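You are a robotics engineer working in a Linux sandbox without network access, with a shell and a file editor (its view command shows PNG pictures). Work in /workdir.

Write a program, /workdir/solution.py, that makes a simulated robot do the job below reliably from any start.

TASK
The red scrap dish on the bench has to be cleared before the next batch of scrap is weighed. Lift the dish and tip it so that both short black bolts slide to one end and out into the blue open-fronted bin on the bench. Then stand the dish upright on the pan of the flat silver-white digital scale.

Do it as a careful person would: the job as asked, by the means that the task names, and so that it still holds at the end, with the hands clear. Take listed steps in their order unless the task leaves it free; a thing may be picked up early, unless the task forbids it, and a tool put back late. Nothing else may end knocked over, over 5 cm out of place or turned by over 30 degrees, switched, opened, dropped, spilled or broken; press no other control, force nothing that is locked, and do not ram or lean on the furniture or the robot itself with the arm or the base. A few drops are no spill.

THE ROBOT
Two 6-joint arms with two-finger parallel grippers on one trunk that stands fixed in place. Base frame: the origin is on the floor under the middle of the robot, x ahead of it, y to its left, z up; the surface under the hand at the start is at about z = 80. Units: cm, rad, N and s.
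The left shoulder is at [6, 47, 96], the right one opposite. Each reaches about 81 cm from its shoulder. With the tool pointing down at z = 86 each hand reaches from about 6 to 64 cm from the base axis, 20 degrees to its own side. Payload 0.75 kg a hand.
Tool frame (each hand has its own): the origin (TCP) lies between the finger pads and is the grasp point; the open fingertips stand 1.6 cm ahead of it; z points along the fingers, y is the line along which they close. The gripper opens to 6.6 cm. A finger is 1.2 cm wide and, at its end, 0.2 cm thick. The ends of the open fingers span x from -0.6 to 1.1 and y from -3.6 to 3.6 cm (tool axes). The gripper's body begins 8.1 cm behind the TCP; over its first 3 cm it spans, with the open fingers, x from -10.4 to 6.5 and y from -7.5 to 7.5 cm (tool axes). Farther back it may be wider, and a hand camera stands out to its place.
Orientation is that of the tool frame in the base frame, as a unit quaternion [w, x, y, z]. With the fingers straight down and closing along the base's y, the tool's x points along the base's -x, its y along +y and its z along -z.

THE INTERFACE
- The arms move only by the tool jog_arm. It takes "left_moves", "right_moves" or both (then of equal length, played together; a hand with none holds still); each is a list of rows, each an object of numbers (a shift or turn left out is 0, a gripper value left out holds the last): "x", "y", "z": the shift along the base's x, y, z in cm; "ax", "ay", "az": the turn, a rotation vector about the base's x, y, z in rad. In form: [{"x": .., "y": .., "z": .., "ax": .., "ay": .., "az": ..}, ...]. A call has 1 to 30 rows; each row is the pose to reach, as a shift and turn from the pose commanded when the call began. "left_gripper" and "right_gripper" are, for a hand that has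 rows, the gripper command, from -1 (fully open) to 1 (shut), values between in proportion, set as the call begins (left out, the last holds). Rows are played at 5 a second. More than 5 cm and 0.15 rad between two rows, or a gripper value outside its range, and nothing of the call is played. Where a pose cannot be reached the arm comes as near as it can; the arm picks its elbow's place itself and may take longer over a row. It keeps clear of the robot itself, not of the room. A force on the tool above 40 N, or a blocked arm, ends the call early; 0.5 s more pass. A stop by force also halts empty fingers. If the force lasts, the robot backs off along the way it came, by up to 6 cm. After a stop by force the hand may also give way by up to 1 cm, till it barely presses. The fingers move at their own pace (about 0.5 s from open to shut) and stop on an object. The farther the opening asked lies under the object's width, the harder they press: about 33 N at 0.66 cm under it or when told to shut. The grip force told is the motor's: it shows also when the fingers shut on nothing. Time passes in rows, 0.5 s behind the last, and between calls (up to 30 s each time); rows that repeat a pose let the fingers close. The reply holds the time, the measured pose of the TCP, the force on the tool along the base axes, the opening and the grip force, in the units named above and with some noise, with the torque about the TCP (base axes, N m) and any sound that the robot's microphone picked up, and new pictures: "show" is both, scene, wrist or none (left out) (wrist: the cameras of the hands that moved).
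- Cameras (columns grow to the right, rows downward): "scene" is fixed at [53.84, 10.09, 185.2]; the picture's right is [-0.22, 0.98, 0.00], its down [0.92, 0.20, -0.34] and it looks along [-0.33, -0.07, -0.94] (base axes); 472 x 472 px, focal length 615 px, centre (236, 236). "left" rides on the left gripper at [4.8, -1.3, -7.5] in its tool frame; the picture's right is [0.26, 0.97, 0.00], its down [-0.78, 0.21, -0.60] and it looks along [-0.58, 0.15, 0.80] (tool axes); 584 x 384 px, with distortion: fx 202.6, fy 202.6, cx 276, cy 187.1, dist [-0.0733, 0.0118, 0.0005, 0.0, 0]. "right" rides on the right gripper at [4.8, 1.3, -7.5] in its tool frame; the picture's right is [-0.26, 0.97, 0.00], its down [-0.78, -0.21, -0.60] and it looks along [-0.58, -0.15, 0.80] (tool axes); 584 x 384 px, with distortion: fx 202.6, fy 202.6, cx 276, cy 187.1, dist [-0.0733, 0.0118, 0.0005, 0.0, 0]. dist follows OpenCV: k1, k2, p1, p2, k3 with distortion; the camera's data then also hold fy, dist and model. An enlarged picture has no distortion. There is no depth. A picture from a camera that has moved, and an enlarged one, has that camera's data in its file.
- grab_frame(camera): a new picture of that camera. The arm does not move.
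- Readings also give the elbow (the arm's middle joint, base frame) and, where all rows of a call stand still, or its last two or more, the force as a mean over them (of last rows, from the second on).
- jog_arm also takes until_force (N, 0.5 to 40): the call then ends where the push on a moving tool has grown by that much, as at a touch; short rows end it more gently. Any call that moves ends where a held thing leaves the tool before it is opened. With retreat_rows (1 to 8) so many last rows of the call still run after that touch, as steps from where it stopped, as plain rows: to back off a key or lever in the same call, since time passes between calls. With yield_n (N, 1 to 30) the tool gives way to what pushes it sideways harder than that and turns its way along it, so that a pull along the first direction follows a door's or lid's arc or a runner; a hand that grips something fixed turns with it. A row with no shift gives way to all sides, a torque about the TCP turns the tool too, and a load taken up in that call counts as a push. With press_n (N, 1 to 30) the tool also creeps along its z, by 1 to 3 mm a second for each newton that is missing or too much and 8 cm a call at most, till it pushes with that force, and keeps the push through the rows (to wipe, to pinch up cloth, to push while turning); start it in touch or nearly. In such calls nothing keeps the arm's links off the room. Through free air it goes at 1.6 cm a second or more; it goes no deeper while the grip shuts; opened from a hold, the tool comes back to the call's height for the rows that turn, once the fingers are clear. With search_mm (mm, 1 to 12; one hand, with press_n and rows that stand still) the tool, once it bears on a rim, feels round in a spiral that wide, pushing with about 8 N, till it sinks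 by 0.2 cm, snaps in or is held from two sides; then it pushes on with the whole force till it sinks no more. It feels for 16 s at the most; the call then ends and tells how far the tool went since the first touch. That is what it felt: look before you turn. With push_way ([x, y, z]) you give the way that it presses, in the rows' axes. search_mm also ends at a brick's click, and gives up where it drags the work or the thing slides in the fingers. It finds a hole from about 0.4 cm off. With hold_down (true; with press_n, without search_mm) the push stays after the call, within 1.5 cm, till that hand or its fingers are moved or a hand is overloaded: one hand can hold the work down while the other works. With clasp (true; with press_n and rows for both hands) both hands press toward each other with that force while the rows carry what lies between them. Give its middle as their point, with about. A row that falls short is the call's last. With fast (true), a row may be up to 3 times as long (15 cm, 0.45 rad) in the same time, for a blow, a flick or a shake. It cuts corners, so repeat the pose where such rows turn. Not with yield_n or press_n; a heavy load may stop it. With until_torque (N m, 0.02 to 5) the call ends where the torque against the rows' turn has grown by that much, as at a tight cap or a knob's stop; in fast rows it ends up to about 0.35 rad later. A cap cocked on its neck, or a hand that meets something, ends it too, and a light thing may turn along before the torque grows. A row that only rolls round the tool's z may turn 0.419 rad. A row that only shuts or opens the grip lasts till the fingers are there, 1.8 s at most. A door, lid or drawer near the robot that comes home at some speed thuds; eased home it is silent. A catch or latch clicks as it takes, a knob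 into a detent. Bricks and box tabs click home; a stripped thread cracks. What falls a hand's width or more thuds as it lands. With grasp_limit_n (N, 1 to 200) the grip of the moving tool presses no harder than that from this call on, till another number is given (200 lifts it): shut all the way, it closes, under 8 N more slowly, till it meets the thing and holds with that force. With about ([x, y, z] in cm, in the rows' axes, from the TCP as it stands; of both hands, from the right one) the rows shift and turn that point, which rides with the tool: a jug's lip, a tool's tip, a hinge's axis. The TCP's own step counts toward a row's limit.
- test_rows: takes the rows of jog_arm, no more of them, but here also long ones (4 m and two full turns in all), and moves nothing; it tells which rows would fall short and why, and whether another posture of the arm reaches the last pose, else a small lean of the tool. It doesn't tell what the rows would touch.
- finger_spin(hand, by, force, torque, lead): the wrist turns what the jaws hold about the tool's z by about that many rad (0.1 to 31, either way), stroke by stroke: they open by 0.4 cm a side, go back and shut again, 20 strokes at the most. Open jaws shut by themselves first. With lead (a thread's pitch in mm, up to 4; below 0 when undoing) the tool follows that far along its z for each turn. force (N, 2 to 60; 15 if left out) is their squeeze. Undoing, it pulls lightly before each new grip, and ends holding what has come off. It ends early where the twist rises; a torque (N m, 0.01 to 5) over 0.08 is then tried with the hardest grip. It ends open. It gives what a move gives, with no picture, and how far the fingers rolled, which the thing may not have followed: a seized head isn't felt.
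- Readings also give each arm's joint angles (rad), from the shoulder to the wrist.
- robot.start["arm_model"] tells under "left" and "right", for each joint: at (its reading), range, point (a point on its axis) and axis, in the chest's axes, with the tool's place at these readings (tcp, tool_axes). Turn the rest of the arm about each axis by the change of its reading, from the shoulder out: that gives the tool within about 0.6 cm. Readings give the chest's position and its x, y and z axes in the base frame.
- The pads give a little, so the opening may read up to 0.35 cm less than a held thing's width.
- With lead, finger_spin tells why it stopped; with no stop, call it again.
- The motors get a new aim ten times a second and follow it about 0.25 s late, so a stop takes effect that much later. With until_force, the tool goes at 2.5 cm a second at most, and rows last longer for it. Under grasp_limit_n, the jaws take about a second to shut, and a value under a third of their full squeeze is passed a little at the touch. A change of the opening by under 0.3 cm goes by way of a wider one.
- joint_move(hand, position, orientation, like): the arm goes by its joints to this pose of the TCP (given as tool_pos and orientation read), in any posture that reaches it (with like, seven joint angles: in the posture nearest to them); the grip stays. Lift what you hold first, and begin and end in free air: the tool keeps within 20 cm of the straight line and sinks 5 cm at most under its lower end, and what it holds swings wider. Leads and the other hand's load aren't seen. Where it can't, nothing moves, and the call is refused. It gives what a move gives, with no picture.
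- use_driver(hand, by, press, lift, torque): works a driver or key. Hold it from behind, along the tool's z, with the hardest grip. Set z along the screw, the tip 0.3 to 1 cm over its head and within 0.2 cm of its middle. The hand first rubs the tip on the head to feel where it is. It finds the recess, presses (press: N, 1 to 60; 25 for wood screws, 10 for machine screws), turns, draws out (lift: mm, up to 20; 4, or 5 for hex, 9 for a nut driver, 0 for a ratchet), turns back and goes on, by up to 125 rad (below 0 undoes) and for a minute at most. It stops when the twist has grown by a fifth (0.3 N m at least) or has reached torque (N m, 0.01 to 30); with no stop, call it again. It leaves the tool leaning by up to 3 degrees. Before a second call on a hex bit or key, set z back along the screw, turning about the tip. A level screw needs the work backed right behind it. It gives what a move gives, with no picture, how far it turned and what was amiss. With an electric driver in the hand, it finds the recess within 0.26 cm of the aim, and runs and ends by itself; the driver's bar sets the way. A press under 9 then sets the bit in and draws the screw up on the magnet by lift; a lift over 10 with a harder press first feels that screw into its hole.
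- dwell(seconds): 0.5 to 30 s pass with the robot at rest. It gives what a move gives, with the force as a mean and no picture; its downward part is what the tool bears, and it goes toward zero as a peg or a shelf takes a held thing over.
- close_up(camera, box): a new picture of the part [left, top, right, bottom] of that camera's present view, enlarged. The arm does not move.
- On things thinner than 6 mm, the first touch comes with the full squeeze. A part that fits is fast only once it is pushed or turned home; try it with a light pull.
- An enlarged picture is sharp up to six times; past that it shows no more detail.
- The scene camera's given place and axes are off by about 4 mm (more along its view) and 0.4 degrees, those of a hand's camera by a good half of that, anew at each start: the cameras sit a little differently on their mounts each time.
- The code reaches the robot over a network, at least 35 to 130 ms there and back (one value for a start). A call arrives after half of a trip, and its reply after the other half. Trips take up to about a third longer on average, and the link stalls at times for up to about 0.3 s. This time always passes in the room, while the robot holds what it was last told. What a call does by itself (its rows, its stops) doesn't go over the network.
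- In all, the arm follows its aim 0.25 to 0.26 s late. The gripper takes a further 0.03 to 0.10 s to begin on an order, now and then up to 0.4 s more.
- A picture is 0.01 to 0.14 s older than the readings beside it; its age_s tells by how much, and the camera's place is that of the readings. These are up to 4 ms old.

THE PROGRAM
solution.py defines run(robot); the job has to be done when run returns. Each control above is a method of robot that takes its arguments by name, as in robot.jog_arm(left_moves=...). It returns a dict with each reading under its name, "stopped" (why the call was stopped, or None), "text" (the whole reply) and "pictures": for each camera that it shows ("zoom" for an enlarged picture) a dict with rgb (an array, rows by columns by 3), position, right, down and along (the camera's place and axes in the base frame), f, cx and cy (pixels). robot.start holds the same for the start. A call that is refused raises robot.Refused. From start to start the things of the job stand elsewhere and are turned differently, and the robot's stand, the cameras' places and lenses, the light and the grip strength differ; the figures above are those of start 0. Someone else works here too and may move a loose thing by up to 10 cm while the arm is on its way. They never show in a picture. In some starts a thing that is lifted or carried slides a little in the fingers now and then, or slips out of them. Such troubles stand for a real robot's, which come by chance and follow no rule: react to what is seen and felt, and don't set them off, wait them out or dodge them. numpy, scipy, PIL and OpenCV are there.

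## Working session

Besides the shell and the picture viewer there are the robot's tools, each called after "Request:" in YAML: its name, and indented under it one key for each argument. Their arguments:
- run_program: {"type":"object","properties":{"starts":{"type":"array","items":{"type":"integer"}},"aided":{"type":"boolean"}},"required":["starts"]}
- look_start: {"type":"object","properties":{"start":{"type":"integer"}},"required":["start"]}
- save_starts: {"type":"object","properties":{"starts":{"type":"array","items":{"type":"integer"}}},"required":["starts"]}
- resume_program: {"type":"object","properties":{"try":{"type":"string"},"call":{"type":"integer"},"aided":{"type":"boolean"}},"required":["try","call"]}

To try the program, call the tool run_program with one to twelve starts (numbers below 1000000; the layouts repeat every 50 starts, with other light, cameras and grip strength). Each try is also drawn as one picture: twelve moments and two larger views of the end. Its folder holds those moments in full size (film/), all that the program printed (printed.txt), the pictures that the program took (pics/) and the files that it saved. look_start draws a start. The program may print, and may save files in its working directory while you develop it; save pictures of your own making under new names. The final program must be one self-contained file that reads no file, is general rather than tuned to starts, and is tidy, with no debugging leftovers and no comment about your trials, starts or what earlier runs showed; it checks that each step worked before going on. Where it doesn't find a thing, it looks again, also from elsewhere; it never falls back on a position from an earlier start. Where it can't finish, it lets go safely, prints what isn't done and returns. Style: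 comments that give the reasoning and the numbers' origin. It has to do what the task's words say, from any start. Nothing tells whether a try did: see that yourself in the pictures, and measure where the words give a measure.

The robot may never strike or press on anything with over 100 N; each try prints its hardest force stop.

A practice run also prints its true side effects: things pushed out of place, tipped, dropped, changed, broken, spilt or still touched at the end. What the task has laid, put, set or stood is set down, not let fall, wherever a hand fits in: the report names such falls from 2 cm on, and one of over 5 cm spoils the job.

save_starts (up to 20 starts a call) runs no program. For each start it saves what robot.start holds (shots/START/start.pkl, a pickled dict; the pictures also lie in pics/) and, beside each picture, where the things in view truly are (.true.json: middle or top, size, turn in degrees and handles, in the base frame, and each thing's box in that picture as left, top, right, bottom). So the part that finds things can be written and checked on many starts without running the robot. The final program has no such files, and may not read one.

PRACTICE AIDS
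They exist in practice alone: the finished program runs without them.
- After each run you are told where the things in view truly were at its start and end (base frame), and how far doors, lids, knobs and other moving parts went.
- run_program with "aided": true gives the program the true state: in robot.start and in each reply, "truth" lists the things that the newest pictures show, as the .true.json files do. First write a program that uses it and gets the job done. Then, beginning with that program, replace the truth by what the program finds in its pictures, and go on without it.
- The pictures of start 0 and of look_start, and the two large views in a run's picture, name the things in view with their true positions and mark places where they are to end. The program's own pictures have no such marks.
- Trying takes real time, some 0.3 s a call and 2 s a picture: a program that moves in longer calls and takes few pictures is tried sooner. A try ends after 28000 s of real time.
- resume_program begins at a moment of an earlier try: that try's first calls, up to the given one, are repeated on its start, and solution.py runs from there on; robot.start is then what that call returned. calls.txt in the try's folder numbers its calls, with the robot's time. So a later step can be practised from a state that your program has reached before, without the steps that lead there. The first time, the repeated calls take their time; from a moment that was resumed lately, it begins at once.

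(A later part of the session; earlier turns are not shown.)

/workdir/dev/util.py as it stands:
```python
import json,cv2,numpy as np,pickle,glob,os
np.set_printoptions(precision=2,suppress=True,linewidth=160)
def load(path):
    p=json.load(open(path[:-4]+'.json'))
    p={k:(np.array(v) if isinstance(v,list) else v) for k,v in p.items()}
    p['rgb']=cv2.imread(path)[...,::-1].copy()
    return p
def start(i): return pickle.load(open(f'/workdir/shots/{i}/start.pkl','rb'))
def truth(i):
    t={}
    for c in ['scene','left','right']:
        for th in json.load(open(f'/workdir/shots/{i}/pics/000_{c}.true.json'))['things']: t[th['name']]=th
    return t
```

```bash
cd /workdir && cat src/b_vision.py; cat dev/hook.py; cat build.sh; cat dev/lg.sh
```

```text
# ---------------------------------------------------------------- seeing

class View:
    """A picture with its camera. `robot_parts` are convex point sets that block the view."""

    slack = 0.02    # round their outlines: 1.7 cm at the arms' distance from the scene camera
    standing = (5.0, 5.0, 0.05, 0.005, 0.005, 0.5)    # spread of a thing that stands level

    def __init__(self, camera, picture, robot_parts):
        self.camera, self.robot_parts, self.cover = camera, robot_parts, []
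        self.rgb = cv2.GaussianBlur(picture["rgb"].astype(np.float32), (0, 0), 0.7)
        axes = np.c_[picture["right"], picture["down"], picture["along"]]
        self.T = pose(picture["position"], Rotation.from_matrix(axes).as_matrix())
        self.K = np.array([[picture["f"], 0, picture["cx"]],
                           [0, picture.get("fy", picture["f"]), picture["cy"]], [0, 0, 1.0]])
        self.dist = np.array(picture.get("dist", np.zeros(5)), float)
        self.size = np.array(self.rgb.shape[1::-1])

    def past(self, dish):
        """The same view, for things that a dish at this pose may cover."""
        view = copy(self)
        view.cover = [] if dish is None else [apply(dish, DISH)]
        return view

    def flatten(self, points):
        """Base-frame points on the ideal image plane at distance 1."""
        seen = (np.asarray(points) - self.T[:3, 3]) @ self.T[:3, :3]
        return seen[..., :2] / np.maximum(seen[..., 2:], 0.3)

    def pixels(self, points):
        flat = self.flatten(points)
        r2 = np.minimum((flat ** 2).sum(-1, keepdims=True), 5)    # the lens model's range
        flat = flat * (1 + self.dist[0] * r2 + self.dist[1] * r2 ** 2)
        return flat * self.K.diagonal()[:2] + self.K[:2, 2]

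    def undistort(self, pixels):
        pixels = np.asarray(pixels, float).reshape(-1, 1, 2)
        return cv2.undistortPointsIter(pixels, self.K, self.dist, None, None, (3, 20, 1e-6))[:, 0]

    def on_plane(self, pixels, z):
        flat = self.undistort(pixels)
        rays = np.c_[flat, np.ones(len(flat))] @ self.T[:3, :3].T
        return self.T[:3, 3] + rays * (z - self.T[2, 3]) / np.minimum(rays[:, 2:], -1e-3)

    def distance(self, point):
        return norm(point - self.T[:3, 3])

    def sample(self, image, points):
        """The image's values where a 2-D array of base-frame points is seen."""
        return cv2.remap(image, self.pixels(points).astype(np.float32), None, cv2.INTER_LINEAR,
                         borderMode=cv2.BORDER_REPLICATE)

    def clear(self, pixels):
        """Which pixels lie within the picture and are not covered."""
        flat = self.undistort(pixels)

        def under(shapes):
            return np.any([outside(self.flatten(s), flat) < self.slack for s in shapes], axis=0)

        covered = (under(self.robot_parts) & self.opaque(pixels)) | under(self.cover)
        return ((pixels > 2) & (pixels < self.size - 3)).all(1) & ~covered

    def opaque(self, pixels):
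        return True

    def dark(self):
        """Fingers and bolts reach grey level 100 in bright light; the bench has 150 and more."""
        return self.rgb.max(-1) < 130

    def excess(self, channel):
        """How far one colour stands out over the others, in grey levels."""
        return self.rgb[..., channel] - np.delete(self.rgb, channel, -1).max(-1)

    def tint(self, channel):
        """The same as a share of the brightness; the 15 calms the grain in the dark."""
        return self.excess(channel) / (self.rgb[..., channel] + 15)


class HandView(View):
    """The fingers are so near the lens that its mount's play shifts them by 30 pixels.
    So they are given a wide outline, of which only the dark grey part counts as finger."""

    slack = 0.1
    standing = (5.0, 5.0, 1.5, 0.1, 0.1, 0.5)    # the hand's read pose is off by up to 6 degrees

    def opaque(self, pixels):
        finger = self.dark() & (self.excess(0) < RED_DISH.excess)
        columns, rows = np.clip(pixels, 0, self.size - 1).astype(int).T
        return cv2.dilate(finger.astype(np.uint8), np.ones((7, 7), np.uint8))[rows, columns] > 0


@dataclass(frozen=True)
class Thing:
    shape: np.ndarray
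    channel: int
    tint: float       # halfway between the grey bench (under 0.1) and the thing's palest wall
    excess: float     # more than its reflection on the fingers (25 for the dish) shows
    area: tuple       # least and most cm^2 that it covers, seen from above


RED_DISH = Thing(DISH, 0, 0.24, 38, (22, 140))
BLUE_BIN = Thing(BIN, 2, 0.20, 8, (70, 400))


def patches(view, thing):
    """Outlines (in pixels) of the patches of the thing's colour, largest first."""
    mask = (view.tint(thing.channel) > thing.tint) & (view.excess(thing.channel) > thing.excess)
    mask = cv2.morphologyEx(mask.astype(np.uint8), cv2.MORPH_OPEN, np.ones((2, 2), np.uint8))
    found = cv2.findContours(mask, cv2.RETR_EXTERNAL, cv2.CHAIN_APPROX_NONE)[0]
    found = sorted((c for c in found if len(c) > 30), key=cv2.contourArea, reverse=True)
    return [c[:, 0].astype(float) for c in found[:8]]


def fit_outline(view, thing, outline, guess, spread):
    """The pose near `guess` whose silhouette fits the outline, and the share of it that does.

    `spread` tells how far the guess may be off along and about the thing's own x, y and z.
    """
    step = np.roll(outline, -3, 0) - np.roll(outline, 3, 0)
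    outward = np.c_[-step[:, 1], step[:, 0]] / (norm(step, axis=1, keepdims=True) + 1e-9)
    edge = (outline + 0.4 * outward)[::max(1, len(outline) // 200)]    # contours run inside
    flat, true_edge = view.undistort(edge), view.clear(edge)
    if true_edge.sum() < 20:
        return guess, 0.0
    distance = view.distance(guess[:3, 3])
    grain = max(0.05, 0.7 * distance / view.K[0, 0])

    def moved(change):
        return guess @ pose(change[:3], turn(change[3:]))

    def gaps(change):
        return outside(view.flatten(apply(moved(change), thing.shape)), flat) * distance

    def misfit(change, scale):
        # Whatever covers the thing draws its outline inward, never outward: so points far
        # inside are forgiven and points outside are not.
        gap = gaps(change) / scale
        cost = np.where(gap > 0, 2 * np.sqrt(1 + gap ** 2) - 2, np.log1p(gap ** 2) * true_edge)
        return np.r_[np.sign(gap) * np.sqrt(cost), 2 * change / spread]

    change = np.zeros(6)
    for scale in (6 * grain, grain):
        change = least_squares(misfit, change, x_scale=[1, 1, 1, 0.2, 0.2, 0.2],
                               args=(scale,), max_nfev=25, ftol=1e-4).x
    gap = gaps(change)
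    counted = true_edge | (gap > 3 * grain)
    return moved(change), float(np.mean(np.abs(gap[counted]) < 3 * grain))


HAND_EYE = (4.0, 4.0, 4.0, 0.15, 0.15, 0.3)       # what a hand camera's read pose may be off
PINCHED = (1.0, 0.15, 0.6, 0.03, 0.2, 0.03)       # a pinched wall can only slide in its plane
IN_AIR = (3.0, 3.0, 3.0, 0.1, 0.1, 0.1)


def find_standing(view, thing):
    """Search a whole picture for a thing on the bench; gives its pose and the fit's share."""
    best, best_share = None, 0.0
    height = thing.shape[:, 2].max()
    for outline in patches(view, thing):
        ground = view.on_plane(outline, BENCH + height / 2)[:, :2].astype(np.float32)
        (x, y), sides, angle = cv2.minAreaRect(ground)
        if not thing.area[0] < sides[0] * sides[1] < thing.area[1]:
            continue
        for quarter in range(4 if thing is BLUE_BIN else 2):
            guess = level(x, y, BENCH, (angle + 90 * quarter) * DEG)
            T, share = fit_outline(view, thing, outline, guess, view.standing)
            if share > best_share:
                best, best_share = T, share
    return best, best_share


def track(view, thing, guess, spread):
    """Fit a thing that should be near `guess`; gives its pose and the fit's share."""
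    shape = view.flatten(apply(guess, thing.shape))
    for outline in patches(view, thing):
        flat = view.undistort(outline)
        if np.median(outside(shape, flat)) * view.distance(guess[:3, 3]) < 3:
            # Bays in the outline are highlights, bolts or the robot, never the thing's edge.
            return fit_outline(view, thing, outline[outside(flat, flat) * view.K[0, 0] > -4],
                               guess, spread)
    return guess, 0.0


class ScaleFinder:
    """The scale has the bench's own grey, so it is known by its edge and its dark button."""

    def __init__(self, view):
        self.view = view
        self.grey = np.log(view.rgb.mean(-1) + 10)
        # Edge points with their normals, 16 to a side, short of the rounded corners.
        run, points, normals = np.linspace(-1, 1, 16)[:, None], [], []
        half = np.array(SCALE_SIZE) / 2
        for out, along in ((X, Y), (-X, Y), (Y, X), (-Y, X)):
            points.append(out * half + run * along * (half - SCALE_CORNER) + Z * SCALE_SIZE[2])
            normals.append(np.tile(out, (16, 1)))
        self.points, self.normals = np.vstack(points), np.vstack(normals)

    def greys(self, states, points):
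        """Log brightness at points of the scale, for rows of its x, y and yaw."""
        placed = points.reshape(-1, 3) @ spin(Z, states[:, 2]).transpose(0, 2, 1)
        placed += np.c_[states[:, :2], np.full(len(states), BENCH)][:, None]
        return self.view.sample(self.grey, placed).reshape(len(states), *points.shape[:-1])

    def contrast(self, states, inward):
        """For each edge point, the range of log brightness over these distances inward."""
        points = self.points - np.asarray(inward)[:, None, None] * self.normals
        return np.ptp(self.greys(states, points), axis=1)

    def button(self, states):
        """How much darker the button's place is than its surround (0 to 1)."""
        angle = np.linspace(0, 2 * np.pi, 12, endpoint=False)
        circle = np.c_[np.cos(angle), np.sin(angle), 0 * angle]
        spot, surround = np.median(
            self.greys(states, BUTTON + np.array([0.65 * circle, 1.6 * circle])), axis=2).T
        return np.clip((surround - spot) / 0.4, 0, 1)

    def plain(self, T):
        """The share of the uncovered pan that is light and smooth. Being polished steel, it
        may grow three times as bright from one corner to the other."""
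        grid = corners(np.linspace(-7, 7, 8), np.linspace(-4, 9, 8), SCALE_SIZE[2:])
        grid = grid[self.view.clear(self.view.pixels(apply(T, grid)))]
        if len(grid) < 8:
            return 1.0
        grey = self.view.sample(self.grey, apply(T, grid)[None])[0]
        trend = grid @ np.linalg.lstsq(grid, grey, rcond=None)[0]
        return float(np.mean((np.abs(grey - trend) < 0.35) & (grey > np.log(75))))

    def in_sight(self, T):
        """Which of the edge points are uncovered, and whether the button is."""
        visible = self.view.clear(self.view.pixels(apply(T, np.vstack([self.points, BUTTON]))))
        return visible[:-1], visible[-1]

    def refine(self, T):
        """The best pose near T and its score, which is 0.8 to 1 for the scale."""
        edge_visible, button_visible = self.in_sight(T)
        if min(edge_visible[:32].sum(), edge_visible[32:].sum()) < 8:
            return T, 0.0

        state, steps = np.array([T[0, 3], T[1, 3], yaw_of(T)]), np.arange(-4, 5)
        for step, reach in ((0.4, 0.5), (0.1, 0.35)):
            states = state + step * corners(steps, steps, steps[1:-1] / 14)    # 14 cm to a corner
            # A line all round (the bench's grain makes 0.03), none just inside, and the button.
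            line = np.minimum(self.contrast(states, np.linspace(-reach, reach, 5)) / 0.12, 1)
            clutter = np.minimum(self.contrast(states, (0.8, 1.3)) / 0.25, 1)
            button = self.button(states) if button_visible else 0.7
            scores = (line - clutter)[:, edge_visible].mean(1) + 0.3 * (button - 1)
            state = states[np.argsort(scores)[-5:]].mean(0)
        T = level(state[0], state[1], BENCH, state[2])
        return T, scores.max() * self.plain(T)

    def search(self):
        """The best pose and its score, from a plan view of all that is within reach."""
        cell, margin = 0.4, 36    # the margin, in cells, holds the scale's half diagonal
        xs, ys = np.arange(5, 80, cell), np.arange(-75, 75, cell)
        ground = corners(xs, ys, (BENCH + SCALE_SIZE[2],)).reshape(len(xs), len(ys), 3)
        slope = np.dstack(np.gradient(self.view.sample(self.grey, ground)))
        visible = self.view.clear(self.view.pixels(ground.reshape(-1, 3))).reshape(len(xs), -1)
        busy = np.minimum(norm(slope, axis=-1) / 0.06, 1) * visible
        inside = corners(np.linspace(-7, 7, 6), np.linspace(-5, 7, 6), (0,))

        def mean_at(image, offsets):
            rows, columns = np.array(image.shape) - 2 * margin
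            cells = np.round(offsets[:, :2] / cell).astype(int) + margin
            return sum(image[i:i + rows, j:j + columns] for i, j in cells) / len(cells)

        tried = []
        for yaw in np.arange(0, 180, 3) * DEG:
            axes = turn(Z * yaw)
            lead = np.abs(slope @ axes[:2, 0]) - np.abs(slope @ axes[:2, 1])
            match = -mean_at(busy, inside @ axes.T)
            for sign, points in ((1, self.points[:32]), (-1, self.points[32:])):
                line = cv2.dilate(np.clip(sign * lead / 0.04, 0, 1), np.ones((3, 3), np.uint8))
                match = match + mean_at(np.where(visible, line, 0.4), points @ axes.T) / 2
            peaks = (match == cv2.dilate(match, np.ones((7, 7), np.uint8))) & (match > 0.3)
            tried += [(match[i, j], xs[i + margin], ys[j + margin], yaw)
                      for i, j in np.argwhere(peaks)]
        picked = []
        for _, x, y, yaw in sorted(tried, reverse=True):
            if len(picked) < 6 and all(np.hypot(x - a, y - b) > 1.5 for a, b, _ in picked):
                picked.append((x, y, yaw))
        found = [self.refine(level(x, y, BENCH, yaw + flip))
                 for x, y, yaw in picked for flip in (0, np.pi)]
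        return max((entry for entry in found if self.unmistakable(entry[0])),
                   key=lambda entry: entry[1], default=(None, 0.0))

    def unmistakable(self, T):
        """The bench's edge and grain can pass for the scale's sides, but not for its button."""
        edge_visible, button_visible = self.in_sight(T)
        dark = self.button(np.array([[T[0, 3], T[1, 3], yaw_of(T)]]))[0] > 0.4
        return edge_visible.mean() > 0.6 and button_visible and dark


def within(view, shape):
    """Mask of the uncovered pixels that lie inside the outline of a convex shape."""
    hull = cv2.convexHull(np.round(view.pixels(shape)).astype(np.int32))
    mask = cv2.fillConvexPoly(np.zeros(view.rgb.shape[:2], np.uint8), hull, 1) > 0
    if mask.any():
        mask[mask] = view.clear(np.argwhere(mask)[:, ::-1])
    return mask


def disc(diameter):
    size = max(3, int(diameter) | 1)
    return cv2.getStructuringElement(cv2.MORPH_ELLIPSE, (size, size))


def bolts_in(view, mask, middle):
    """Places of the bolts that a mask shows near the point `middle`, and at its height.

    A bolt covers 2 to 3.2 cm^2 whichever way it lies; a patch of over 4 is two bolts.
    """
    per_cm = view.K[0, 0] / ((middle - view.T[:3, 3]) @ view.T[:3, 2])
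    mask = cv2.morphologyEx(mask.astype(np.uint8), cv2.MORPH_CLOSE, disc(0.3 * per_cm))
    mask = cv2.morphologyEx(mask, cv2.MORPH_OPEN, disc(0.45 * per_cm))
    count, labels = cv2.connectedComponents(mask)
    places = []
    for label in range(1, count):
        pixels = np.argwhere(labels == label)[:, ::-1]
        area = len(pixels) / per_cm ** 2
        if 0.6 < area < 9:
            lengthwise = np.linalg.eigh(np.cov(pixels.T))[1][:, 1]
            parts = np.array_split(pixels[np.argsort(pixels @ lengthwise)], 2 if area > 4 else 1)
            places += [view.on_plane(part.mean(0), middle[2])[0] for part in parts]
    return places


def bolts_in_dish(view, dish):
    """A bolt mirrors up to a fifth of the dish's red. Glare has as little, but is not dark."""
    rim, red = within(view, apply(dish, ring(4.7, 3.7, 0.8, 3.0))), view.excess(0)
    if not rim.any():
        return []
    return bolts_in(view, rim & view.dark() & (red < 0.33 * np.median(red[rim])),
                    apply(dish, Z * 1.6))


def bolts_in_bin(view, bin_pose):
    """Even the shaded corners keep a third of the bin's blue; a bolt has less than a fifth."""
    mouth, blue = within(view, apply(bin_pose, BIN_MOUTH)), view.excess(2)
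    if not mouth.any():
        return []
    return bolts_in(view, mouth & (blue < 0.23 * np.median(blue[mouth])), apply(bin_pose, Z * 1.2))


# ======== dev hook
import time as _time, pickle as _pickle
_run = run
_LOG = []
def _say(*a):
    _LOG.append(' '.join(str(x) for x in a))
def _r(v, n=1): return np.round(np.asarray(v, float), n).tolist()
class _Spy:
    def __init__(self, robot):
        self._robot = robot; self.start = robot.start; self.Refused = robot.Refused; self.n = 0; self.last = {}; self.note(robot.start)
    def note(self, r):
        for t in r.get('truth', []) or []:
            if t['name'] in ('scrap dish', 'reject bin', 'digital scale'):
                self.last[t['name']] = t
        self.bolts = [t for t in r.get('truth', []) or [] if t['name'] == 'short reject bolt'] or getattr(self, 'bolts', [])
    def __getattr__(self, name):
        f = getattr(self._robot, name)
        def call(**k):
            r = f(**k); self.n += 1; self.note(r)
            if name == 'jog_arm':
                s = 'left' if 'left_moves' in k else 'right'
                _say('   ', self.n, s[0], len(k[s + '_moves']), 't', r.get('clock'), r[s + '_tool_pos'], 'F', r[s + '_contact_force'], 'q', _r(np.array(r[s + '_joint angles'])[4:], 2), 'w', r[s + '_gripper_width'], r[s + '_gripper_force'], r['stopped'] or '', [l for l in r['text'].split('\n') if 'heard' in l] or '')
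            elif name in ('grab_frame', 'close_up'):
                _say('   ', self.n, name, k.get('camera'), self.state())
            return r
        return call
    def state(self):
        return ' '.join(f"{n.split()[1]}{_r(t['centre'])}y{t['yaw']:.0f}t{t['tilt']:.0f}" for n, t in self.last.items()) + ' b' + str([_r(b['centre']) for b in self.bolts])
def _wrap(owner, name, show):
    f = owner[name] if isinstance(owner, dict) else getattr(owner, name)
    def g(*a, **k):
        t0 = _time.process_time()
        if show is None: _say('>', name, *[x.side for x in a if isinstance(x, Arm)])
        r = f(*a, **k)
        if show: _say('  =', name, show(r, a), '%.1fs' % (_time.process_time() - t0))
        return r
    if isinstance(owner, dict): owner[name] = g
    else: setattr(owner, name, g)
def _P(T): return None if T is None else f"{_r(T[:3, 3])}y{np.degrees(yaw_of(T)):.0f}t{np.degrees(tilt_of(T)):.0f}"
def _G(G): return None if G is None else f"{_r(G[:3, 3])} lean {np.degrees(np.arctan2(G[0, 2], -G[2, 2])):.0f} roll {np.degrees(np.arcsin(G[1, 2])):.0f} twist {np.degrees(np.arcsin(G[1, 0])):.0f}"
for _n in ('round', 'take', 'tip', 'lower', 'stand', 'count_binned', 'put_back', 'give_up', 'fetch_bolt', 'right_dish'):
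    if hasattr(Job, _n): _wrap(Job, _n, None)
_wrap(globals(), 'track', lambda r, a: f"{('dish', 0, 'bin')[a[1].channel]} {_P(r[0])} {r[1]:.2f}")
_wrap(globals(), 'find_standing', lambda r, a: f"{('dish', 0, 'bin')[a[1].channel]} {_P(r[0])} {r[1]:.2f}")
_wrap(globals(), 'bolts_in_dish', lambda r, a: _r(r))
_wrap(globals(), 'bolts_in_bin', lambda r, a: _r(r))
_wrap(Job, 'take', lambda r, a: _G(a[2]))
_wrap(ScaleFinder, 'search', lambda r, a: f"{_P(r[0])} {r[1]:.2f}")
_wrap(Job, 'scale_moved', lambda r, a: r)
_wrap(Job, 'bin_moved', lambda r, a: r)
_wrap(Job, 'true_offset', lambda r, a: f"{_r(r)} seen in bin {_r(apply(inv(a[0].world.bin), apply(a[2].dish, a[3]) + r))}")
_wrap(Job, 'find_scale', lambda r, a: _P(r))
_wrap(Job, 'measure_hold', lambda r, a: _G(a[1].grasp))
_OFF = []
_to = Job.true_offset
def _to2(self, view, arm, point, *a):
    cu = self.robot._robot.close_up; got = []
    real = self.close_up
    def spy(*x):
        v = real(*x); got.append(v); return v
    self.close_up = spy
    try: r = _to(self, view, arm, point, *a)
    finally: del self.close_up
    v = got[0]
    _OFF.append(dict(rgb=v.rgb.astype(np.float16), T=v.T, K=v.K, parts=v.robot_parts, dish=arm.dish, point=point, bin=self.world.bin, scale=self.world.scale, truth=dict(self.robot.last)))
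    return r
Job.true_offset = _to2
_Si = Setback.__init__
def _init(self, *a): _say('!!!', *a); _Si(self, *a)
Setback.__init__ = _init
_JOGS = []
_jog = Arm.jog
def _jog2(self, poses, *a, **k):
    q = lambda: np.delete(self.reading[self.side + '_joint angles'], 2)
    q0, aim0 = q(), self.aim
    _jog(self, poses, *a, **k)
    if self.grasp is not None and tilt_of(self.dish) > 1.0 and 'truth' in self.robot.start:
        self.robot.note(self.robot._robot.grab_frame(camera='scene')); L = self.robot.last
        if 'reject bin' in L:
            B = level(*L['reject bin']['centre'][:2], 80, L['reject bin']['yaw'] * DEG); e = np.sign(self.grasp[0, 0])
            lip = np.array(L['scrap dish']['centre']) + self.dish[:3, :3] @ (5 * e, 0, 1.5)
            w = apply(inv(B), lip); rd = apply(inv(B), apply(self.dish, (5 * e, 0, 3))); am = apply(inv(B), apply(self.aim @ inv(self.grasp), (5 * e, 0, 3)))
            _say('LIP tilt', round(np.degrees(tilt_of(self.dish))), L['scrap dish']['tilt'], 'true', _r(w), 'read', _r(rd), 'aim', _r(am), 'axis', _r(B[:3, :3].T @ self.dish[:3, 1], 2), 'bolts', [_r(apply(inv(B), b['centre'])) for b in self.robot.bolts])
    _JOGS.append(dict(side=self.side, q0=q0, q1=q(), cmd=self.inverse([aim0] + list(poses))[0], tool=self.tool, aim=self.aim, qt=self.inverse([self.tool])[0][0], F=self.reading[self.side + '_contact_force']))
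Arm.jog = _jog2
def run(robot):
    spy = _Spy(robot)
    try: _run(spy)
    finally:
        _say('END', spy.state())
        _pickle.dump(_OFF, open('off.pkl', 'wb'))
        _pickle.dump(_JOGS, open('jogs.pkl', 'wb'))
        open('log.txt', 'w').write('\n'.join(_LOG) + '\n')
#!/bin/bash
cd /workdir
cat src/a_base.py src/b_vision.py src/c_arm.py src/d_plan.py src/e_job.py > solution.py
[ "$1" = dev ] && cat dev/hook.py >> solution.py
python3 -c "import ast;ast.parse(open('solution.py').read())" && wc -l solution.py
#!/bin/bash
# lg.sh RUN [from] [to] : compact log
sed -n "${2:-1},${3:-999}p" /workdir/runs/$1/log.txt | sed -E 's/grab_frame //; s/close_up scene.*/zoom/; s/; the commanded pose.*//; s/ 0\.[0-9]s$//' | awk '{ if (match($0,/bin\[[^]]*\]y[-0-9]*t[0-9]* scale\[[^]]*\]y[-0-9]*t[0-9]*/)) { s=substr($0,RSTART,RLENGTH); if (s==last) $0=substr($0,1,RSTART-1) substr($0,RSTART+RLENGTH); last=s } ; if (match($0,/ b\[.*\]$/)) { s=substr($0,RSTART,RLENGTH); if (s==lb) $0=substr($0,1,RSTART-1); lb=s }; print }' | sed -E 's/, /,/g; s/^ +/ /' | cut -c1-${W:-170}
```

```bash
cd /workdir && W=170 dev/lg.sh 026_start74 | head -150; cat dev/mc.py
```

```text
> round
 1 l 7 t 2.0 [17.05,23.87,112.32] F [5.3,-9.3,8.7] q [0.0,1.78,1.12] w 6.58 0.0  
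 2 r 5 t 3.6 [17.17,-23.9,112.17] F [5.4,9.2,9.7] q [0.0,1.78,1.12] w 6.6 0.1  
 3 scene dish[35.0,-5.0,81.5]y-90t0 bin[36.1,12.7,83.7]y-178t0 scale[36.0,-27.0,80.9]y-90t0 b[[35.0,-3.5,81.6],[35.0,-6.5,81.6]]
 = find_standing dish [35.5,-4.5,80.0]y90t0 1.00
 4 zoom
 = bolts_in_dish [[35.5,-6.2,81.6],[35.5,-3.1,81.6]]
 = find_standing bin [36.6,13.3,80.0]y-179t0 1.00
 = search [36.2,-26.6,80.0]y-89t0 0.95 4.9s
 = find_scale [36.2,-26.6,80.0]y-89t0 4.9s
> take right
 5 r 14 t 24.3 [31.26,-6.13,90.83] F [1.2,1.4,6.0] q [0.48,0.7,2.14] w 2.4 0.1  
 6 right dish[35.0,-5.0,81.5]y-90t0 
 = track dish [34.7,-5.0,80.4]y83t5 1.00
 7 r 2 t 25.5 [31.14,-6.34,88.18] F [2.5,3.1,5.3] q [0.7,0.57,2.05] w 2.4 0.1  
 8 right dish[35.0,-5.0,81.5]y-90t0 
 = track dish [34.9,-5.3,80.5]y84t5 1.00
 9 r 2 t 26.6 [31.34,-6.78,86.56] F [2.1,3.2,5.6] q [0.77,0.56,1.96] w 2.4 0.0  
 10 right dish[35.0,-5.0,81.5]y-90t0 
 = track dish [35.2,-5.4,80.5]y84t4 1.00
 11 scene dish[35.0,-5.0,81.5]y-90t0 
 = track bin [36.6,13.3,80.0]y-179t0 1.00
 = bin_moved False
 = find_scale [36.4,-26.8,80.0]y-89t0
 = scale_moved False
 12 r 5 t 28.8 [31.41,-6.74,83.4] F [3.2,2.8,4.9] q [0.88,0.5,1.83] w 2.4 0.0  
 13 right dish[35.0,-5.0,81.5]y-90t0 
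 = track dish [35.4,-5.5,80.5]y83t4 1.00
 14 r 5 t 30.7 [31.41,-6.76,83.35] F [-2.5,-3.7,5.5] q [0.89,0.5,1.82] w 0.17 32.6  
 15 r 5 t 32.3 [30.97,-7.43,85.38] F [-2.7,-1.5,-10.8] q [0.74,0.58,2.0] w 0.16 33.2  
 16 right dish[34.4,-5.9,83.2]y-90t4  b[[34.5,-4.4,83.3],[34.4,-7.4,83.4]]
 = track dish [34.6,-6.4,82.3]y83t7 1.00
 = measure_hold [-1.5,3.8,2.6] lean 32 roll -1 twist 1
 = take [-1.5,3.8,2.6] lean 30 roll 0 twist 0 1.1s
> stand right
 17 r 12 t 36.0 [34.26,-10.48,86.47] F [-9.7,-8.9,2.5] q [0.53,1.31,1.03] w 0.16 32.5  
 18 right dish[34.4,-6.6,84.1]y-25t5  b[[33.1,-5.9,84.1],[35.8,-7.1,84.4]]
 = track dish [34.9,-6.4,83.2]y149t4 1.00
 = measure_hold [-1.7,3.8,3.2] lean 35 roll 0 twist 0
 19 scene dish[34.5,-6.5,84.1]y-25t5  b[[33.1,-5.8,84.1],[35.8,-7.1,84.4]]
 = track bin [36.6,13.3,80.0]y-179t0 1.00
 = bin_moved False
 = search None 0.00 4.6s
 = find_scale None 4.6s
 = scale_moved False 4.6s
 20 zoom
 = track dish [34.9,-6.2,83.1]y155t7 1.00
 = true_offset [0.1,0.4,-0.1] seen in bin [2.1,19.2,4.6]
 21 r 1 t 42.0 [34.65,-10.49,86.13] F [-15.7,-11.8,0.3] q [0.57,1.37,1.0] w 0.16 32.5  
 22 scene dish[34.6,-6.5,83.9]y-24t2  b[[33.3,-5.9,84.0],[36.0,-7.1,84.1]]
 = track bin [36.6,13.3,80.0]y-179t0 1.00
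 = bin_moved False
 = search None 0.00 4.4s
 = find_scale None 4.4s
 = scale_moved False 4.4s
> lower right
 23 r 1 t 47.4 [34.78,-10.45,86.06] F [-2.1,-1.9,3.7] q [0.57,1.37,0.99] w 0.16 32.8  
 24 r 1 t 48.1 [34.82,-10.4,85.75] F [1.3,0.8,4.5] q [0.57,1.36,0.98] w 0.16 33.0  
 25 r 1 t 48.9 [34.88,-10.38,85.31] F [0.1,0.6,3.7] q [0.57,1.36,0.98] w 0.16 32.9  
 26 r 1 t 49.7 [34.91,-10.34,84.95] F [4.5,2.2,3.6] q [0.57,1.35,0.97] w 0.16 32.6  
 27 r 1 t 50.4 [34.87,-10.4,84.49] F [1.5,1.0,3.6] q [0.57,1.34,0.97] w 0.16 33.4  
 28 r 1 t 51.2 [34.9,-10.36,84.14] F [3.8,2.5,5.0] q [0.58,1.33,0.96] w 0.16 33.2  
 29 r 1 t 52.0 [34.86,-10.41,83.92] F [4.0,3.6,6.0] q [0.58,1.33,0.96] w 0.16 33.4  
 30 r 1 t 52.8 [34.89,-10.38,83.87] F [0.2,-0.8,8.9] q [0.58,1.32,0.95] w 0.16 33.1  
 31 r 1 t 53.5 [34.97,-10.32,83.73] F [3.3,0.4,12.3] q [0.59,1.32,0.95] w 0.16 33.3  
 32 r 1 t 54.3 [34.97,-10.31,83.73] F [3.1,1.3,8.5] q [0.59,1.32,0.95] w 0.16 32.9  
 33 r 5 t 56.1 [34.93,-10.35,83.53] F [-0.8,-0.2,3.7] q [0.59,1.32,0.95] w 2.38 0.1  
> round
 34 r 6 t 57.9 [34.66,-10.64,89.4] F [-3.0,-1.8,-8.9] q [0.57,1.48,1.05] w 2.38 0.0  
 35 r 11 t 60.7 [17.11,-23.52,112.13] F [6.0,9.2,6.9] q [0.0,1.76,1.13] w 2.38 0.0  
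 36 scene dish[34.9,-6.3,81.5]y-23t0  b[[33.5,-5.6,81.6],[36.3,-6.8,81.6]]
 = find_standing dish [35.3,-5.7,80.0]y157t0 1.00
 37 zoom
 = bolts_in_dish [[34.0,-5.3,81.6],[36.8,-6.5,81.6]]
 = find_standing bin [36.6,13.3,80.0]y-179t0 1.00
 = find_scale [36.2,-26.6,80.0]y-90t0
> take left
 38 l 30 t 70.7 [32.23,-8.0,90.64] F [-3.6,12.8,2.9] q [-0.43,1.12,-2.14] w 2.45 0.0  
 39 left dish[34.9,-6.3,81.5]y-23t0 
 = track dish [35.6,-6.1,80.1]y158t2 1.00
 40 l 3 t 72.0 [32.63,-9.11,87.24] F [-6.9,23.3,1.2] q [-0.49,1.07,-2.1] w 2.45 0.1  
 41 left dish[34.9,-6.3,81.5]y-23t0 
 = track dish [35.5,-6.1,80.1]y159t1 1.00
 42 l 1 t 73.0 [32.59,-9.73,86.57] F [1.0,-6.0,5.4] q [-0.49,1.03,-2.08] w 2.45 0.1  
 43 left dish[34.9,-6.3,81.5]y-23t0 
 = track dish [35.5,-6.1,80.1]y159t1 1.00
 44 l 1 t 74.0 [32.58,-9.37,85.88] F [-0.4,-1.8,4.1] q [-0.49,1.03,-2.06] w 2.45 0.1  
 45 left dish[34.9,-6.3,81.5]y-23t0 
 = track dish [35.5,-6.1,80.1]y158t2 1.00
 46 scene dish[34.9,-6.3,81.5]y-23t0 
 = track bin [36.6,13.3,80.0]y-179t0 1.00
 = bin_moved False
 = find_scale [36.2,-26.6,80.0]y-89t0
 = scale_moved False
 47 l 5 t 76.1 [32.58,-9.27,82.32] F [-0.8,0.1,4.3] q [-0.5,0.97,-2.03] w 2.45 0.0  
 48 left dish[34.9,-6.3,81.5]y-23t0 
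 = track dish [35.4,-6.3,80.1]y158t1 1.00
 49 l 5 t 78.1 [32.64,-9.31,82.28] F [3.0,-10.5,6.0] q [-0.51,0.97,-2.03] w 0.18 32.4  
 50 l 5 t 79.7 [32.4,-8.71,83.48] F [-0.4,2.5,-9.4] q [-0.48,1.04,-2.07] w 0.18 32.8  
 51 left dish[34.5,-6.0,82.8]y-22t2  b[[33.2,-5.3,82.9],[36.0,-6.3,82.8]]
 = track dish [35.0,-5.9,81.4]y160t4 1.00
 = measure_hold [1.6,3.4,2.2] lean -30 roll 0 twist 1
 = take [1.5,3.8,2.6] lean -30 roll -0 twist 0 1.3s
 52 scene dish[34.5,-6.0,82.8]y-22t2  b[[33.2,-5.3,83.0],[36.0,-6.3,82.9]]
 = track bin [36.6,13.3,80.0]y-179t0 1.00
 = bin_moved False
 53 l 30 t 87.0 [36.61,19.78,92.46] F [18.4,-14.2,-0.8] q [0.2,1.82,0.38] w 0.18 33.2  
 54 l 8 t 89.2 [39.89,19.68,92.7] F [17.7,-8.9,-1.7] q [0.47,1.48,1.06] w 0.18 33.7  
> tip left
 55 left dish[41.5,15.5,91.6]y-140t3  b[[42.8,16.4,91.8],[40.6,14.3,91.7]]
 = track dish [40.8,16.2,89.7]y40t4 1.00
 = measure_hold [1.7,3.4,2.8] lean -33 roll -0 twist 1
 56 scene dish[41.5,15.5,91.6]y-140t3 
 = track bin [36.7,13.4,80.0]y-178t0 1.00
 = bin_moved False
 57 zoom
 = track dish [42.1,16.1,90.9]y40t4 1.00
 = true_offset [1.3,-0.0,1.2] seen in bin [-1.6,0.6,13.6]
 58 l 16 t 93.6 [36.88,16.82,97.67] F [2.5,-1.0,3.6] q [-0.64,1.4,1.88] w 0.18 33.2  
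LIP tilt 70 67 true [-0.7,1.1,11.4] read [-1.0,0.2,11.5] aim [-1.3,0.3,10.9] axis [0.61,-0.79,-0.01] bolts [[-0.8,-2.1,11.7],[-2.2,-0.3,12.2]]
 59 left dish[39.2,13.7,95.6]y-141t67  b[[36.8,14.8,91.7],[38.3,13.1,92.2]]
 = track dish [40.7,15.5,95.2]y40t69 1.00
 = measure_hold [1.6,3.5,2.9] lean -33 roll -1 twist 1
 60 scene dish[39.2,13.8,95.5]y-141t67  b[[36.8,14.9,91.6],[38.3,13.2,92.2]]
 = track bin [36.4,13.4,80.0]y-177t0 1.00
 = bin_moved False
 61 zoom
 = track dish [40.7,15.1,95.4]y39t67 1.00
 = true_offset [-0.2,-0.3,0.4] seen in bin [-0.4,1.1,12.0]
 62 l 10 t 96.8 [35.51,15.61,96.11] F [0.5,4.0,2.9] q [-0.93,1.54,2.12] w 0.18 32.7  
LIP tilt 90 87 true [-0.9,0.5,8.9] read [-1.5,-0.1,9.5] aim [-1.8,0.0,9.1] axis [0.6,-0.8,-0.0] bolts [[-0.8,-2.5,9.9],[-2.2,-0.6,10.5]]
 63 scene dish[38.2,13.2,93.9]y-165t87  b[[36.8,15.2,89.9],[38.3,13.4,90.5]]
 = track bin [36.5,13.3,80.0]y-178t0 1.00
 = bin_moved False
 64 zoom
 = track dish [39.8,14.6,94.5]y-8t88 1.00
 = true_offset [-0.4,-0.0,0.1] seen in bin [-0.6,0.5,9.6]
 65 l 16 t 101.0 [32.89,13.12,94.78] F [-2.8,16.0,4.2] q [-1.31,1.92,2.29] w 0.18 32.8  
LIP tilt 125 122 true [-1.5,0.1,8.3] read [-1.8,-0.1,9.3] aim [-2.0,0.4,9.1] axis [0.6,-0.8,0.02] bolts [[4.7,5.4,1.2],[-4.3,-5.1,1.2]]
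 67 l 24 t 108.0 [40.06,19.68,95.91] F [3.5,-0.8,6.1] q [0.48,1.52,1.08] w 0.18 33.1  
 68 left dish[41.7,15.5,95.0]y-139t4  b[[31.6,7.1,81.2],[40.0,17.8,81.2]]
 = track dish [41.1,16.1,93.0]y40t4 1.00
 = measure_hold [1.7,3.4,2.8] lean -33 roll -0 twist 1
 = bolts_in_dish []
> stand left
 69 l 30 t 115.8 [29.92,4.95,92.55] F [7.2,-22.1,-1.7] q [-0.57,1.42,-1.37] w 0.17 33.1  
 70 l 15 t 119.4 [29.54,-7.03,91.4] F [-0.7,-0.4,29.0] q [-0.22,0.52,-2.85] w 0.17 33.0  
!!! the left hand did not get where it was sent
> round
> stand left
"""offline coverage of the planner: python3 dev/mc.py seed n"""
import sys,time;sys.path.insert(0,'dev')
from util import *
exec(''.join(open(f'src/{n}.py').read() for n in ('a_base','b_vision','c_arm','d_plan','e_job')))
class Rb: pass
def G_(G): return f"al{G[0,3]*np.sign(G[0,0]):.1f} l{np.degrees(np.arccos(-G[2,2])):.0f}"
class J(Job):
    def take(s,arm,grasp):
        arm.grasp=grasp; s.cur=raised(s.world.dish,2); s.o+=f" take {arm.side[0]} {G_(grasp)}"
    def stand(s,arm,spots,suits=None):
        p=plan_set_down(s.world,arm,arm.grasp,s.cur,spots(s.world),suits)
        if p is None: raise Setback('NO SPOT')
        b=apply(p[0]@inv(s.world.dish),np.reshape(s.bolts,(-1,3))); s.world.dish=p[0]@level(*s.rng.normal(0,.4,2),0,s.rng.normal(0,.06)); s.bolts=list(b); s.o+=f" stand {p[0][:2,3]} {np.degrees(yaw_of(p[0])):.0f}"
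def one(seed):
    rng=np.random.default_rng(seed)
    rb=Rb();rb.start=start(seed%20);j=J(rb);j.rng=rng
    dx,dy=rng.choice([35,40]),rng.choice([-5,0,5])
    scale=level(dx+1,dy-22,80,-90*DEG)
    while True:
        B=level(rng.uniform(max(29,dx-6),dx+8),rng.uniform(15,35),80,rng.uniform(-np.pi,np.pi))
        d=level(dx,dy,80,90*DEG)
        if ground_gap(apply(d,DISH_POINTS),B,BIN_SIZE).min()>2.5: break
    w=j.world=World(d,B,scale,dx+12)
    def moved(d):
        while True:
            a=rng.uniform(0,7); m=level(*(d[:2,3]+rng.uniform(4,10)*np.array([np.cos(a),np.sin(a)])),80,yaw_of(d)+rng.uniform(-.5,.5))
            p=apply(m,DISH_POINTS)
            if min(ground_gap(p,B,BIN_SIZE).min(),ground_gap(p,scale,SCALE_SIZE).min())>0.7 and p[:,0].min()>dx-11.5: return m
    if rng.random()<.4: w.dish=d=moved(d)
    j.bolts=list(apply(d,[[1.5,0,1.6],[-1.5,0,1.6]]))
    if seed>=1000:
        t=truth(seed%20); P=lambda n: level(*t[n]['centre'][:2],80,t[n]['yaw']*DEG)@level(*rng.normal(0,.3,2),0,rng.normal(0,.01))
        d,B,scale=P('scrap dish'),P('reject bin'),P('digital scale'); dx=d[0,3]
        w=j.world=World(d,B,scale,scale[0,3]+11); j.bolts=list(apply(d,[[1.5,0,1.6],[-1.5,0,1.6]]))
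    t0=time.time(); j.o=f"{seed} bin {B[:2,3].round()} {np.degrees(yaw_of(B)):.0f} dish {d[:2,3].round()}"
    try:
        for k in range(4):
            fair=j.choose(grasp_for_fair_pouring,B,w.dish)
            if not fair and j.shifts<2 and j.shift(grasp_for_low_pouring,B): continue
            arm=j.take_for(grasp_for_fair_pouring if fair else grasp_for_pouring,B)
            if arm: break
        G=arm.grasp=pose(rng.normal(0,.2,3))@arm.grasp@pose(0,turn(rng.normal(0,.03,3)))
        p=plan_pour(w,arm,G,j.cur)
        if p is None: raise Setback('NO POUR')
        j.o+=f" LIP {apply(p.tipping[25],lip_of(G))[2]-80:.1f}"; j.cur=p.tipping[0]; j.bolts=[]
        j.stand(arm,bench_spots,j.suiting(grasp_for_weighing,scale))
        if rng.random()<.7: w.dish=moved(w.dish); j.o+=f" moved {w.dish[:2,3].round()}"
        for k in range(4):
            arm=j.take_for(grasp_for_weighing,scale)
            if arm: break
        else: raise Setback('LOOP')
    except Setback as e: j.o+=f" !!! {e}"
    return (j.o+f" t {time.time()-t0:.0f}").replace('. ',' ').replace('.]',']').replace('  ',' ')
if __name__=='__main__':
    from multiprocessing import Pool
    with Pool(os.cpu_count()) as P:
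        for o in P.imap(one,range(int(sys.argv[1]),int(sys.argv[1])+int(sys.argv[2]))): print(o,flush=True)
```

```bash
cd /workdir && W=200 dev/lg.sh 026_start74 140 200; ls runs/026_start74 runs/027_start74 2>/dev/null; tail -30 solution.py
```

```text
 67 l 24 t 108.0 [40.06,19.68,95.91] F [3.5,-0.8,6.1] q [0.48,1.52,1.08] w 0.18 33.1  
 68 left dish[41.7,15.5,95.0]y-139t4 bin[36.1,12.7,83.7]y-178t0 scale[36.0,-27.0,80.9]y-90t0 b[[31.6,7.1,81.2],[40.0,17.8,81.2]]
 = track dish [41.1,16.1,93.0]y40t4 1.00
 = measure_hold [1.7,3.4,2.8] lean -33 roll -0 twist 1
 = bolts_in_dish []
> stand left
 69 l 30 t 115.8 [29.92,4.95,92.55] F [7.2,-22.1,-1.7] q [-0.57,1.42,-1.37] w 0.17 33.1  
 70 l 15 t 119.4 [29.54,-7.03,91.4] F [-0.7,-0.4,29.0] q [-0.22,0.52,-2.85] w 0.17 33.0  
!!! the left hand did not get where it was sent
> round
> stand left
 71 l 4 t 121.3 [29.64,-7.27,90.66] F [-1.3,2.7,1.7] q [-0.18,0.51,-2.88] w 0.2 33.0 stopped in row 4 (left hand): the force on the tool passed its limit at 40 N (the readings are from after the stop)
!!! the left arm stopped: stopped in row 4 (left hand): the force on the tool passed its limit at 40 N (the readings are from after the stop)
> round
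> stand left
 72 l 4 t 123.0 [29.61,-7.17,90.65] F [0.8,-1.9,22.8] q [-0.17,0.5,-2.9] w 0.19 32.9  
!!! the left hand did not get where it was sent
> round
> stand left
 73 l 4 t 125.0 [29.76,-7.47,90.5] F [-0.7,2.7,-0.9] q [-0.18,0.47,-2.88] w 0.22 33.1 stopped in row 4 (left hand): the force on the tool passed its limit at 40 N (the readings are from after the stop
!!! the left arm stopped: stopped in row 4 (left hand): the force on the tool passed its limit at 40 N (the readings are from after the stop)
> round
> stand left
 74 l 4 t 126.7 [29.61,-7.3,90.5] F [3.0,-8.3,23.1] q [-0.18,0.49,-2.88] w 0.22 33.5  
!!! the left hand did not get where it was sent
> round
> stand left
 75 l 4 t 128.8 [29.71,-7.42,90.4] F [1.2,0.9,-0.7] q [-0.18,0.47,-2.88] w 0.2 32.7 stopped in row 4 (left hand): the force on the tool passed its limit at 40 N (the readings are from after the stop)
!!! the left arm stopped: stopped in row 4 (left hand): the force on the tool passed its limit at 40 N (the readings are from after the stop)
> round
> stand left
 76 l 4 t 130.5 [29.64,-7.32,90.38] F [2.5,-9.0,22.1] q [-0.17,0.48,-2.9] w 0.2 33.2  
!!! the left hand did not get where it was sent
> round
> stand left
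 77 l 3 t 132.5 [29.73,-7.35,90.3] F [0.0,0.7,-0.7] q [-0.19,0.48,-2.88] w 0.2 33.2 stopped in row 3 (left hand): the force on the tool passed its limit at 40 N (the readings are from after the stop)
!!! the left arm stopped: stopped in row 3 (left hand): the force on the tool passed its limit at 40 N (the readings are from after the stop)
> round
> stand left
 78 l 4 t 134.3 [29.56,-7.25,90.28] F [2.4,-8.6,21.8] q [-0.18,0.48,-2.88] w 0.19 32.9  
 79 left dish[33.3,-6.9,89.0]y-61t1 bin[34.1,-1.0,83.9]y-172t1 scale[36.0,-27.0,80.9]y-90t0 b[[30.7,-7.1,81.3],[38.0,2.1,81.4]]
 = track dish [33.3,-6.8,87.2]y119t2 1.00
 = measure_hold [1.6,3.5,3.1] lean -39 roll 0 twist -0
 80 scene dish[33.3,-6.9,89.0]y-61t1  b[[30.7,-7.2,81.3],[38.0,2.1,81.4]]
 = track bin [36.6,13.3,80.0]y-179t0 0.00
 = find_standing bin [34.5,-0.5,80.0]y-173t0 0.77
 = bin_moved True
 = find_scale [36.2,-26.6,80.0]y-90t0
 = scale_moved False
!!! no place for the dish is within reach
> round
> put_back left
 81 l 30 t 142.4 [33.46,13.39,96.28] F [-11.9,20.4,-3.6] q [-0.33,1.98,-0.61] w 0.2 32.7  
 82 l 30 t 149.0 [37.85,19.78,95.72] F [-17.2,11.1,-3.6] q [0.33,1.83,0.66] w 0.2 32.7  
 83 l 30 t 155.6 [32.49,-2.12,95.38] F [-0.3,-1.5,2.0] q [-0.55,1.49,-1.6] w 0.19 32.5  
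 84 l 8 t 157.8 [32.77,-10.27,89.77] F [-1.7,6.1,1.6] q [-0.5,1.05,-2.08] w 0.19 32.9  
> lower left
 85 l 1 t 158.6 [32.91,-10.06,88.69] F [2.1,-8.7,7.4] q [-0.49,1.05,-2.08] w 0.21 33.4  
 86 l 1 t 159.3 [32.92,-10.16,88.62] F [2.9,-13.3,10.4] q [-0.5,1.04,-2.07] w 0.21 33.0  
 87 l 1 t 160.1 [32.94,-10.25,88.56] F [4.5,-14.8,11.2] q [-0.5,1.03,-2.07] w 0.19 32.9  
 88 l 1 t 160.9 [32.87,-10.38,88.49] F [3.7,-15.5,12.7] q [-0.51,1.02,-2.06] w 0.19 33.2  
runs/026_start74:
calls.txt
film
film.png
jogs.pkl
log.txt
off.pkl
pics
printed.txt
solution.py

runs/027_start74:
calls.txt
film
film.png
pics
printed.txt
solution.py
            faults.append("the dish does not stand on the scale")
        return faults


def run(robot):
    job = Job(robot)
    for _ in range(ROUNDS):
        try:
            if job.round():
                break
        except (Setback, robot.Refused) as setback:
            print(f"Setback: {setback}.")
    else:
        job.give_up()
    if job.undone():
        print(f"Not done: {'; '.join(job.undone())}.")
    else:
        print("Done: both bolts are in the bin and the dish stands on the scale.")

ROWS=[[[0.7856, 0.35141, 0.50926, 30.07872], [0.28749, -0.93614, 0.20248, 4.56061], [0.54789, -0.01266, -0.83645, 94.01126], [0.0, 0.0, 0.0, 1.0]], [[0.81395, 0.23893, 0.52953, 29.82818], [0.19315, -0.97095, 0.14122, 3.64255], [0.54789, -0.01266, -0.83645, 94.01106], [0.0, 0.0, 0.0, 1.0]], [[0.83101, 0.12315, 0.54246, 29.59969], [0.09614, -0.99231, 0.078, 2.72654], [0.54789, -0.01266, -0.83645, 94.01087], [0.0, 0.0, 0.0, 1.0]], [[0.83655, 0.00566, 0.54787, 29.40346], [-0.0022, -0.9999, 0.01369, 1.81352], [0.54789, -0.01266, -0.83645, 94.01069], [0.0, 0.0, 0.0, 1.0]], [[0.83049, -0.11191, 0.54568, 29.24978], [-0.10052, -0.99364, -0.0508, 0.90522], [0.54789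, -0.01266, -0.83645, 94.01053], [0.0, 0.0, 0.0, 1.0]], [[0.81292, -0.22793, 0.53592, 29.11652], [-0.19744, -0.9736, -0.11458, -0.00082], [0.54789, -0.01266, -0.83645, 94.0104], [0.0, 0.0, 0.0, 1.0]], [[0.78408, -0.34078, 0.51874, 29.04932], [-0.29162, -0.94006, -0.17678, -0.90011], [0.54789, -0.01266, -0.83645, 94.0103], [0.0, 0.0, 0.0, 1.0]], [[0.74436, -0.44892, 0.49437, 29.00198], [-0.38176, -0.89348, -0.23653, -1.79779], [0.54789, -0.01266, -0.83645, 94.01024], [0.0, 0.0, 0.0, 1.0]], [[0.69433, -0.55083, 0.46314, 29.0131], [-0.46661, -0.83452, -0.293, -2.69103], [0.54789, -0.01266, -0.83645, 94.01023], [0.0, 0.0, 0.0, 1.0]], [[0.63467, -0.6451, 0.42549, 29.06135], [-0.54498, -0.76399, -0.34541, -3.58284], [0.54789, -0.01266, -0.83645, 94.01026], [0.0, 0.0, 0.0, 1.0]], [[0.56621, -0.73043, 0.38194, 29.149], [-0.61581, -0.68287, -0.39302, -4.47314], [0.54789, -0.01266, -0.83645, 94.01036], [0.0, 0.0, 0.0, 1.0]], [[0.48991, -0.80563, 0.33309, 29.29372], [-0.67809, -0.59228, -0.43519, -5.36388], [0.54789, -0.01266, -0.83645, 93.32943], [0.0, 0.0, 0.0, 1.0]], [[0.40895, -0.86821, 0.28101, 29.45291], [-0.72978, -0.49603, -0.47051, -6.2326], [0.54789, -0.01266, -0.83645, 92.40122], [0.0, 0.0, 0.0, 1.0]], [[0.40895, -0.86821, 0.28101, 29.45286], [-0.72978, -0.49603, -0.47051, -6.23249], [0.54789, -0.01266, -0.83645, 90.43742], [0.0, 0.0, 0.0, 1.0]], [[0.40895, -0.86821, 0.28101, 29.45282], [-0.72978, -0.49603, -0.47051, -6.23238], [0.54789, -0.01266, -0.83645, 88.47365], [0.0, 0.0, 0.0, 1.0]], [[0.40895, -0.86821, 0.28101, 29.45277], [-0.72978, -0.49603, -0.47051, -6.23226], [0.54789, -0.01266, -0.83645, 86.50992], [0.0, 0.0, 0.0, 1.0]]]
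def run(robot):
    def look(tag):
        r=robot.grab_frame(camera='scene'); r2=robot.grab_frame(camera='left')
        L={t['name']:t for t in r['truth']+r2['truth']}
        print(tag,r['left_tool_pos'],r['left_contact_force'],[(n[:9],L[n]['centre'],L[n]['yaw'],L[n]['tilt']) for n in ('scrap dish','reject bin') if n in L])
    P=[np.array(T) for T in ROWS]; look(0)
    for i in range(1,len(P),3):
        A=P[i-1]
        robot.jog_arm(left_moves=[dict(zip(("x","y","z","ax","ay","az"),map(float,np.r_[T[:3,3]-A[:3,3],rotvec(T[:3,:3]@A[:3,:3].T)]))) for T in P[i:i+3]])
        look(i+2)
```

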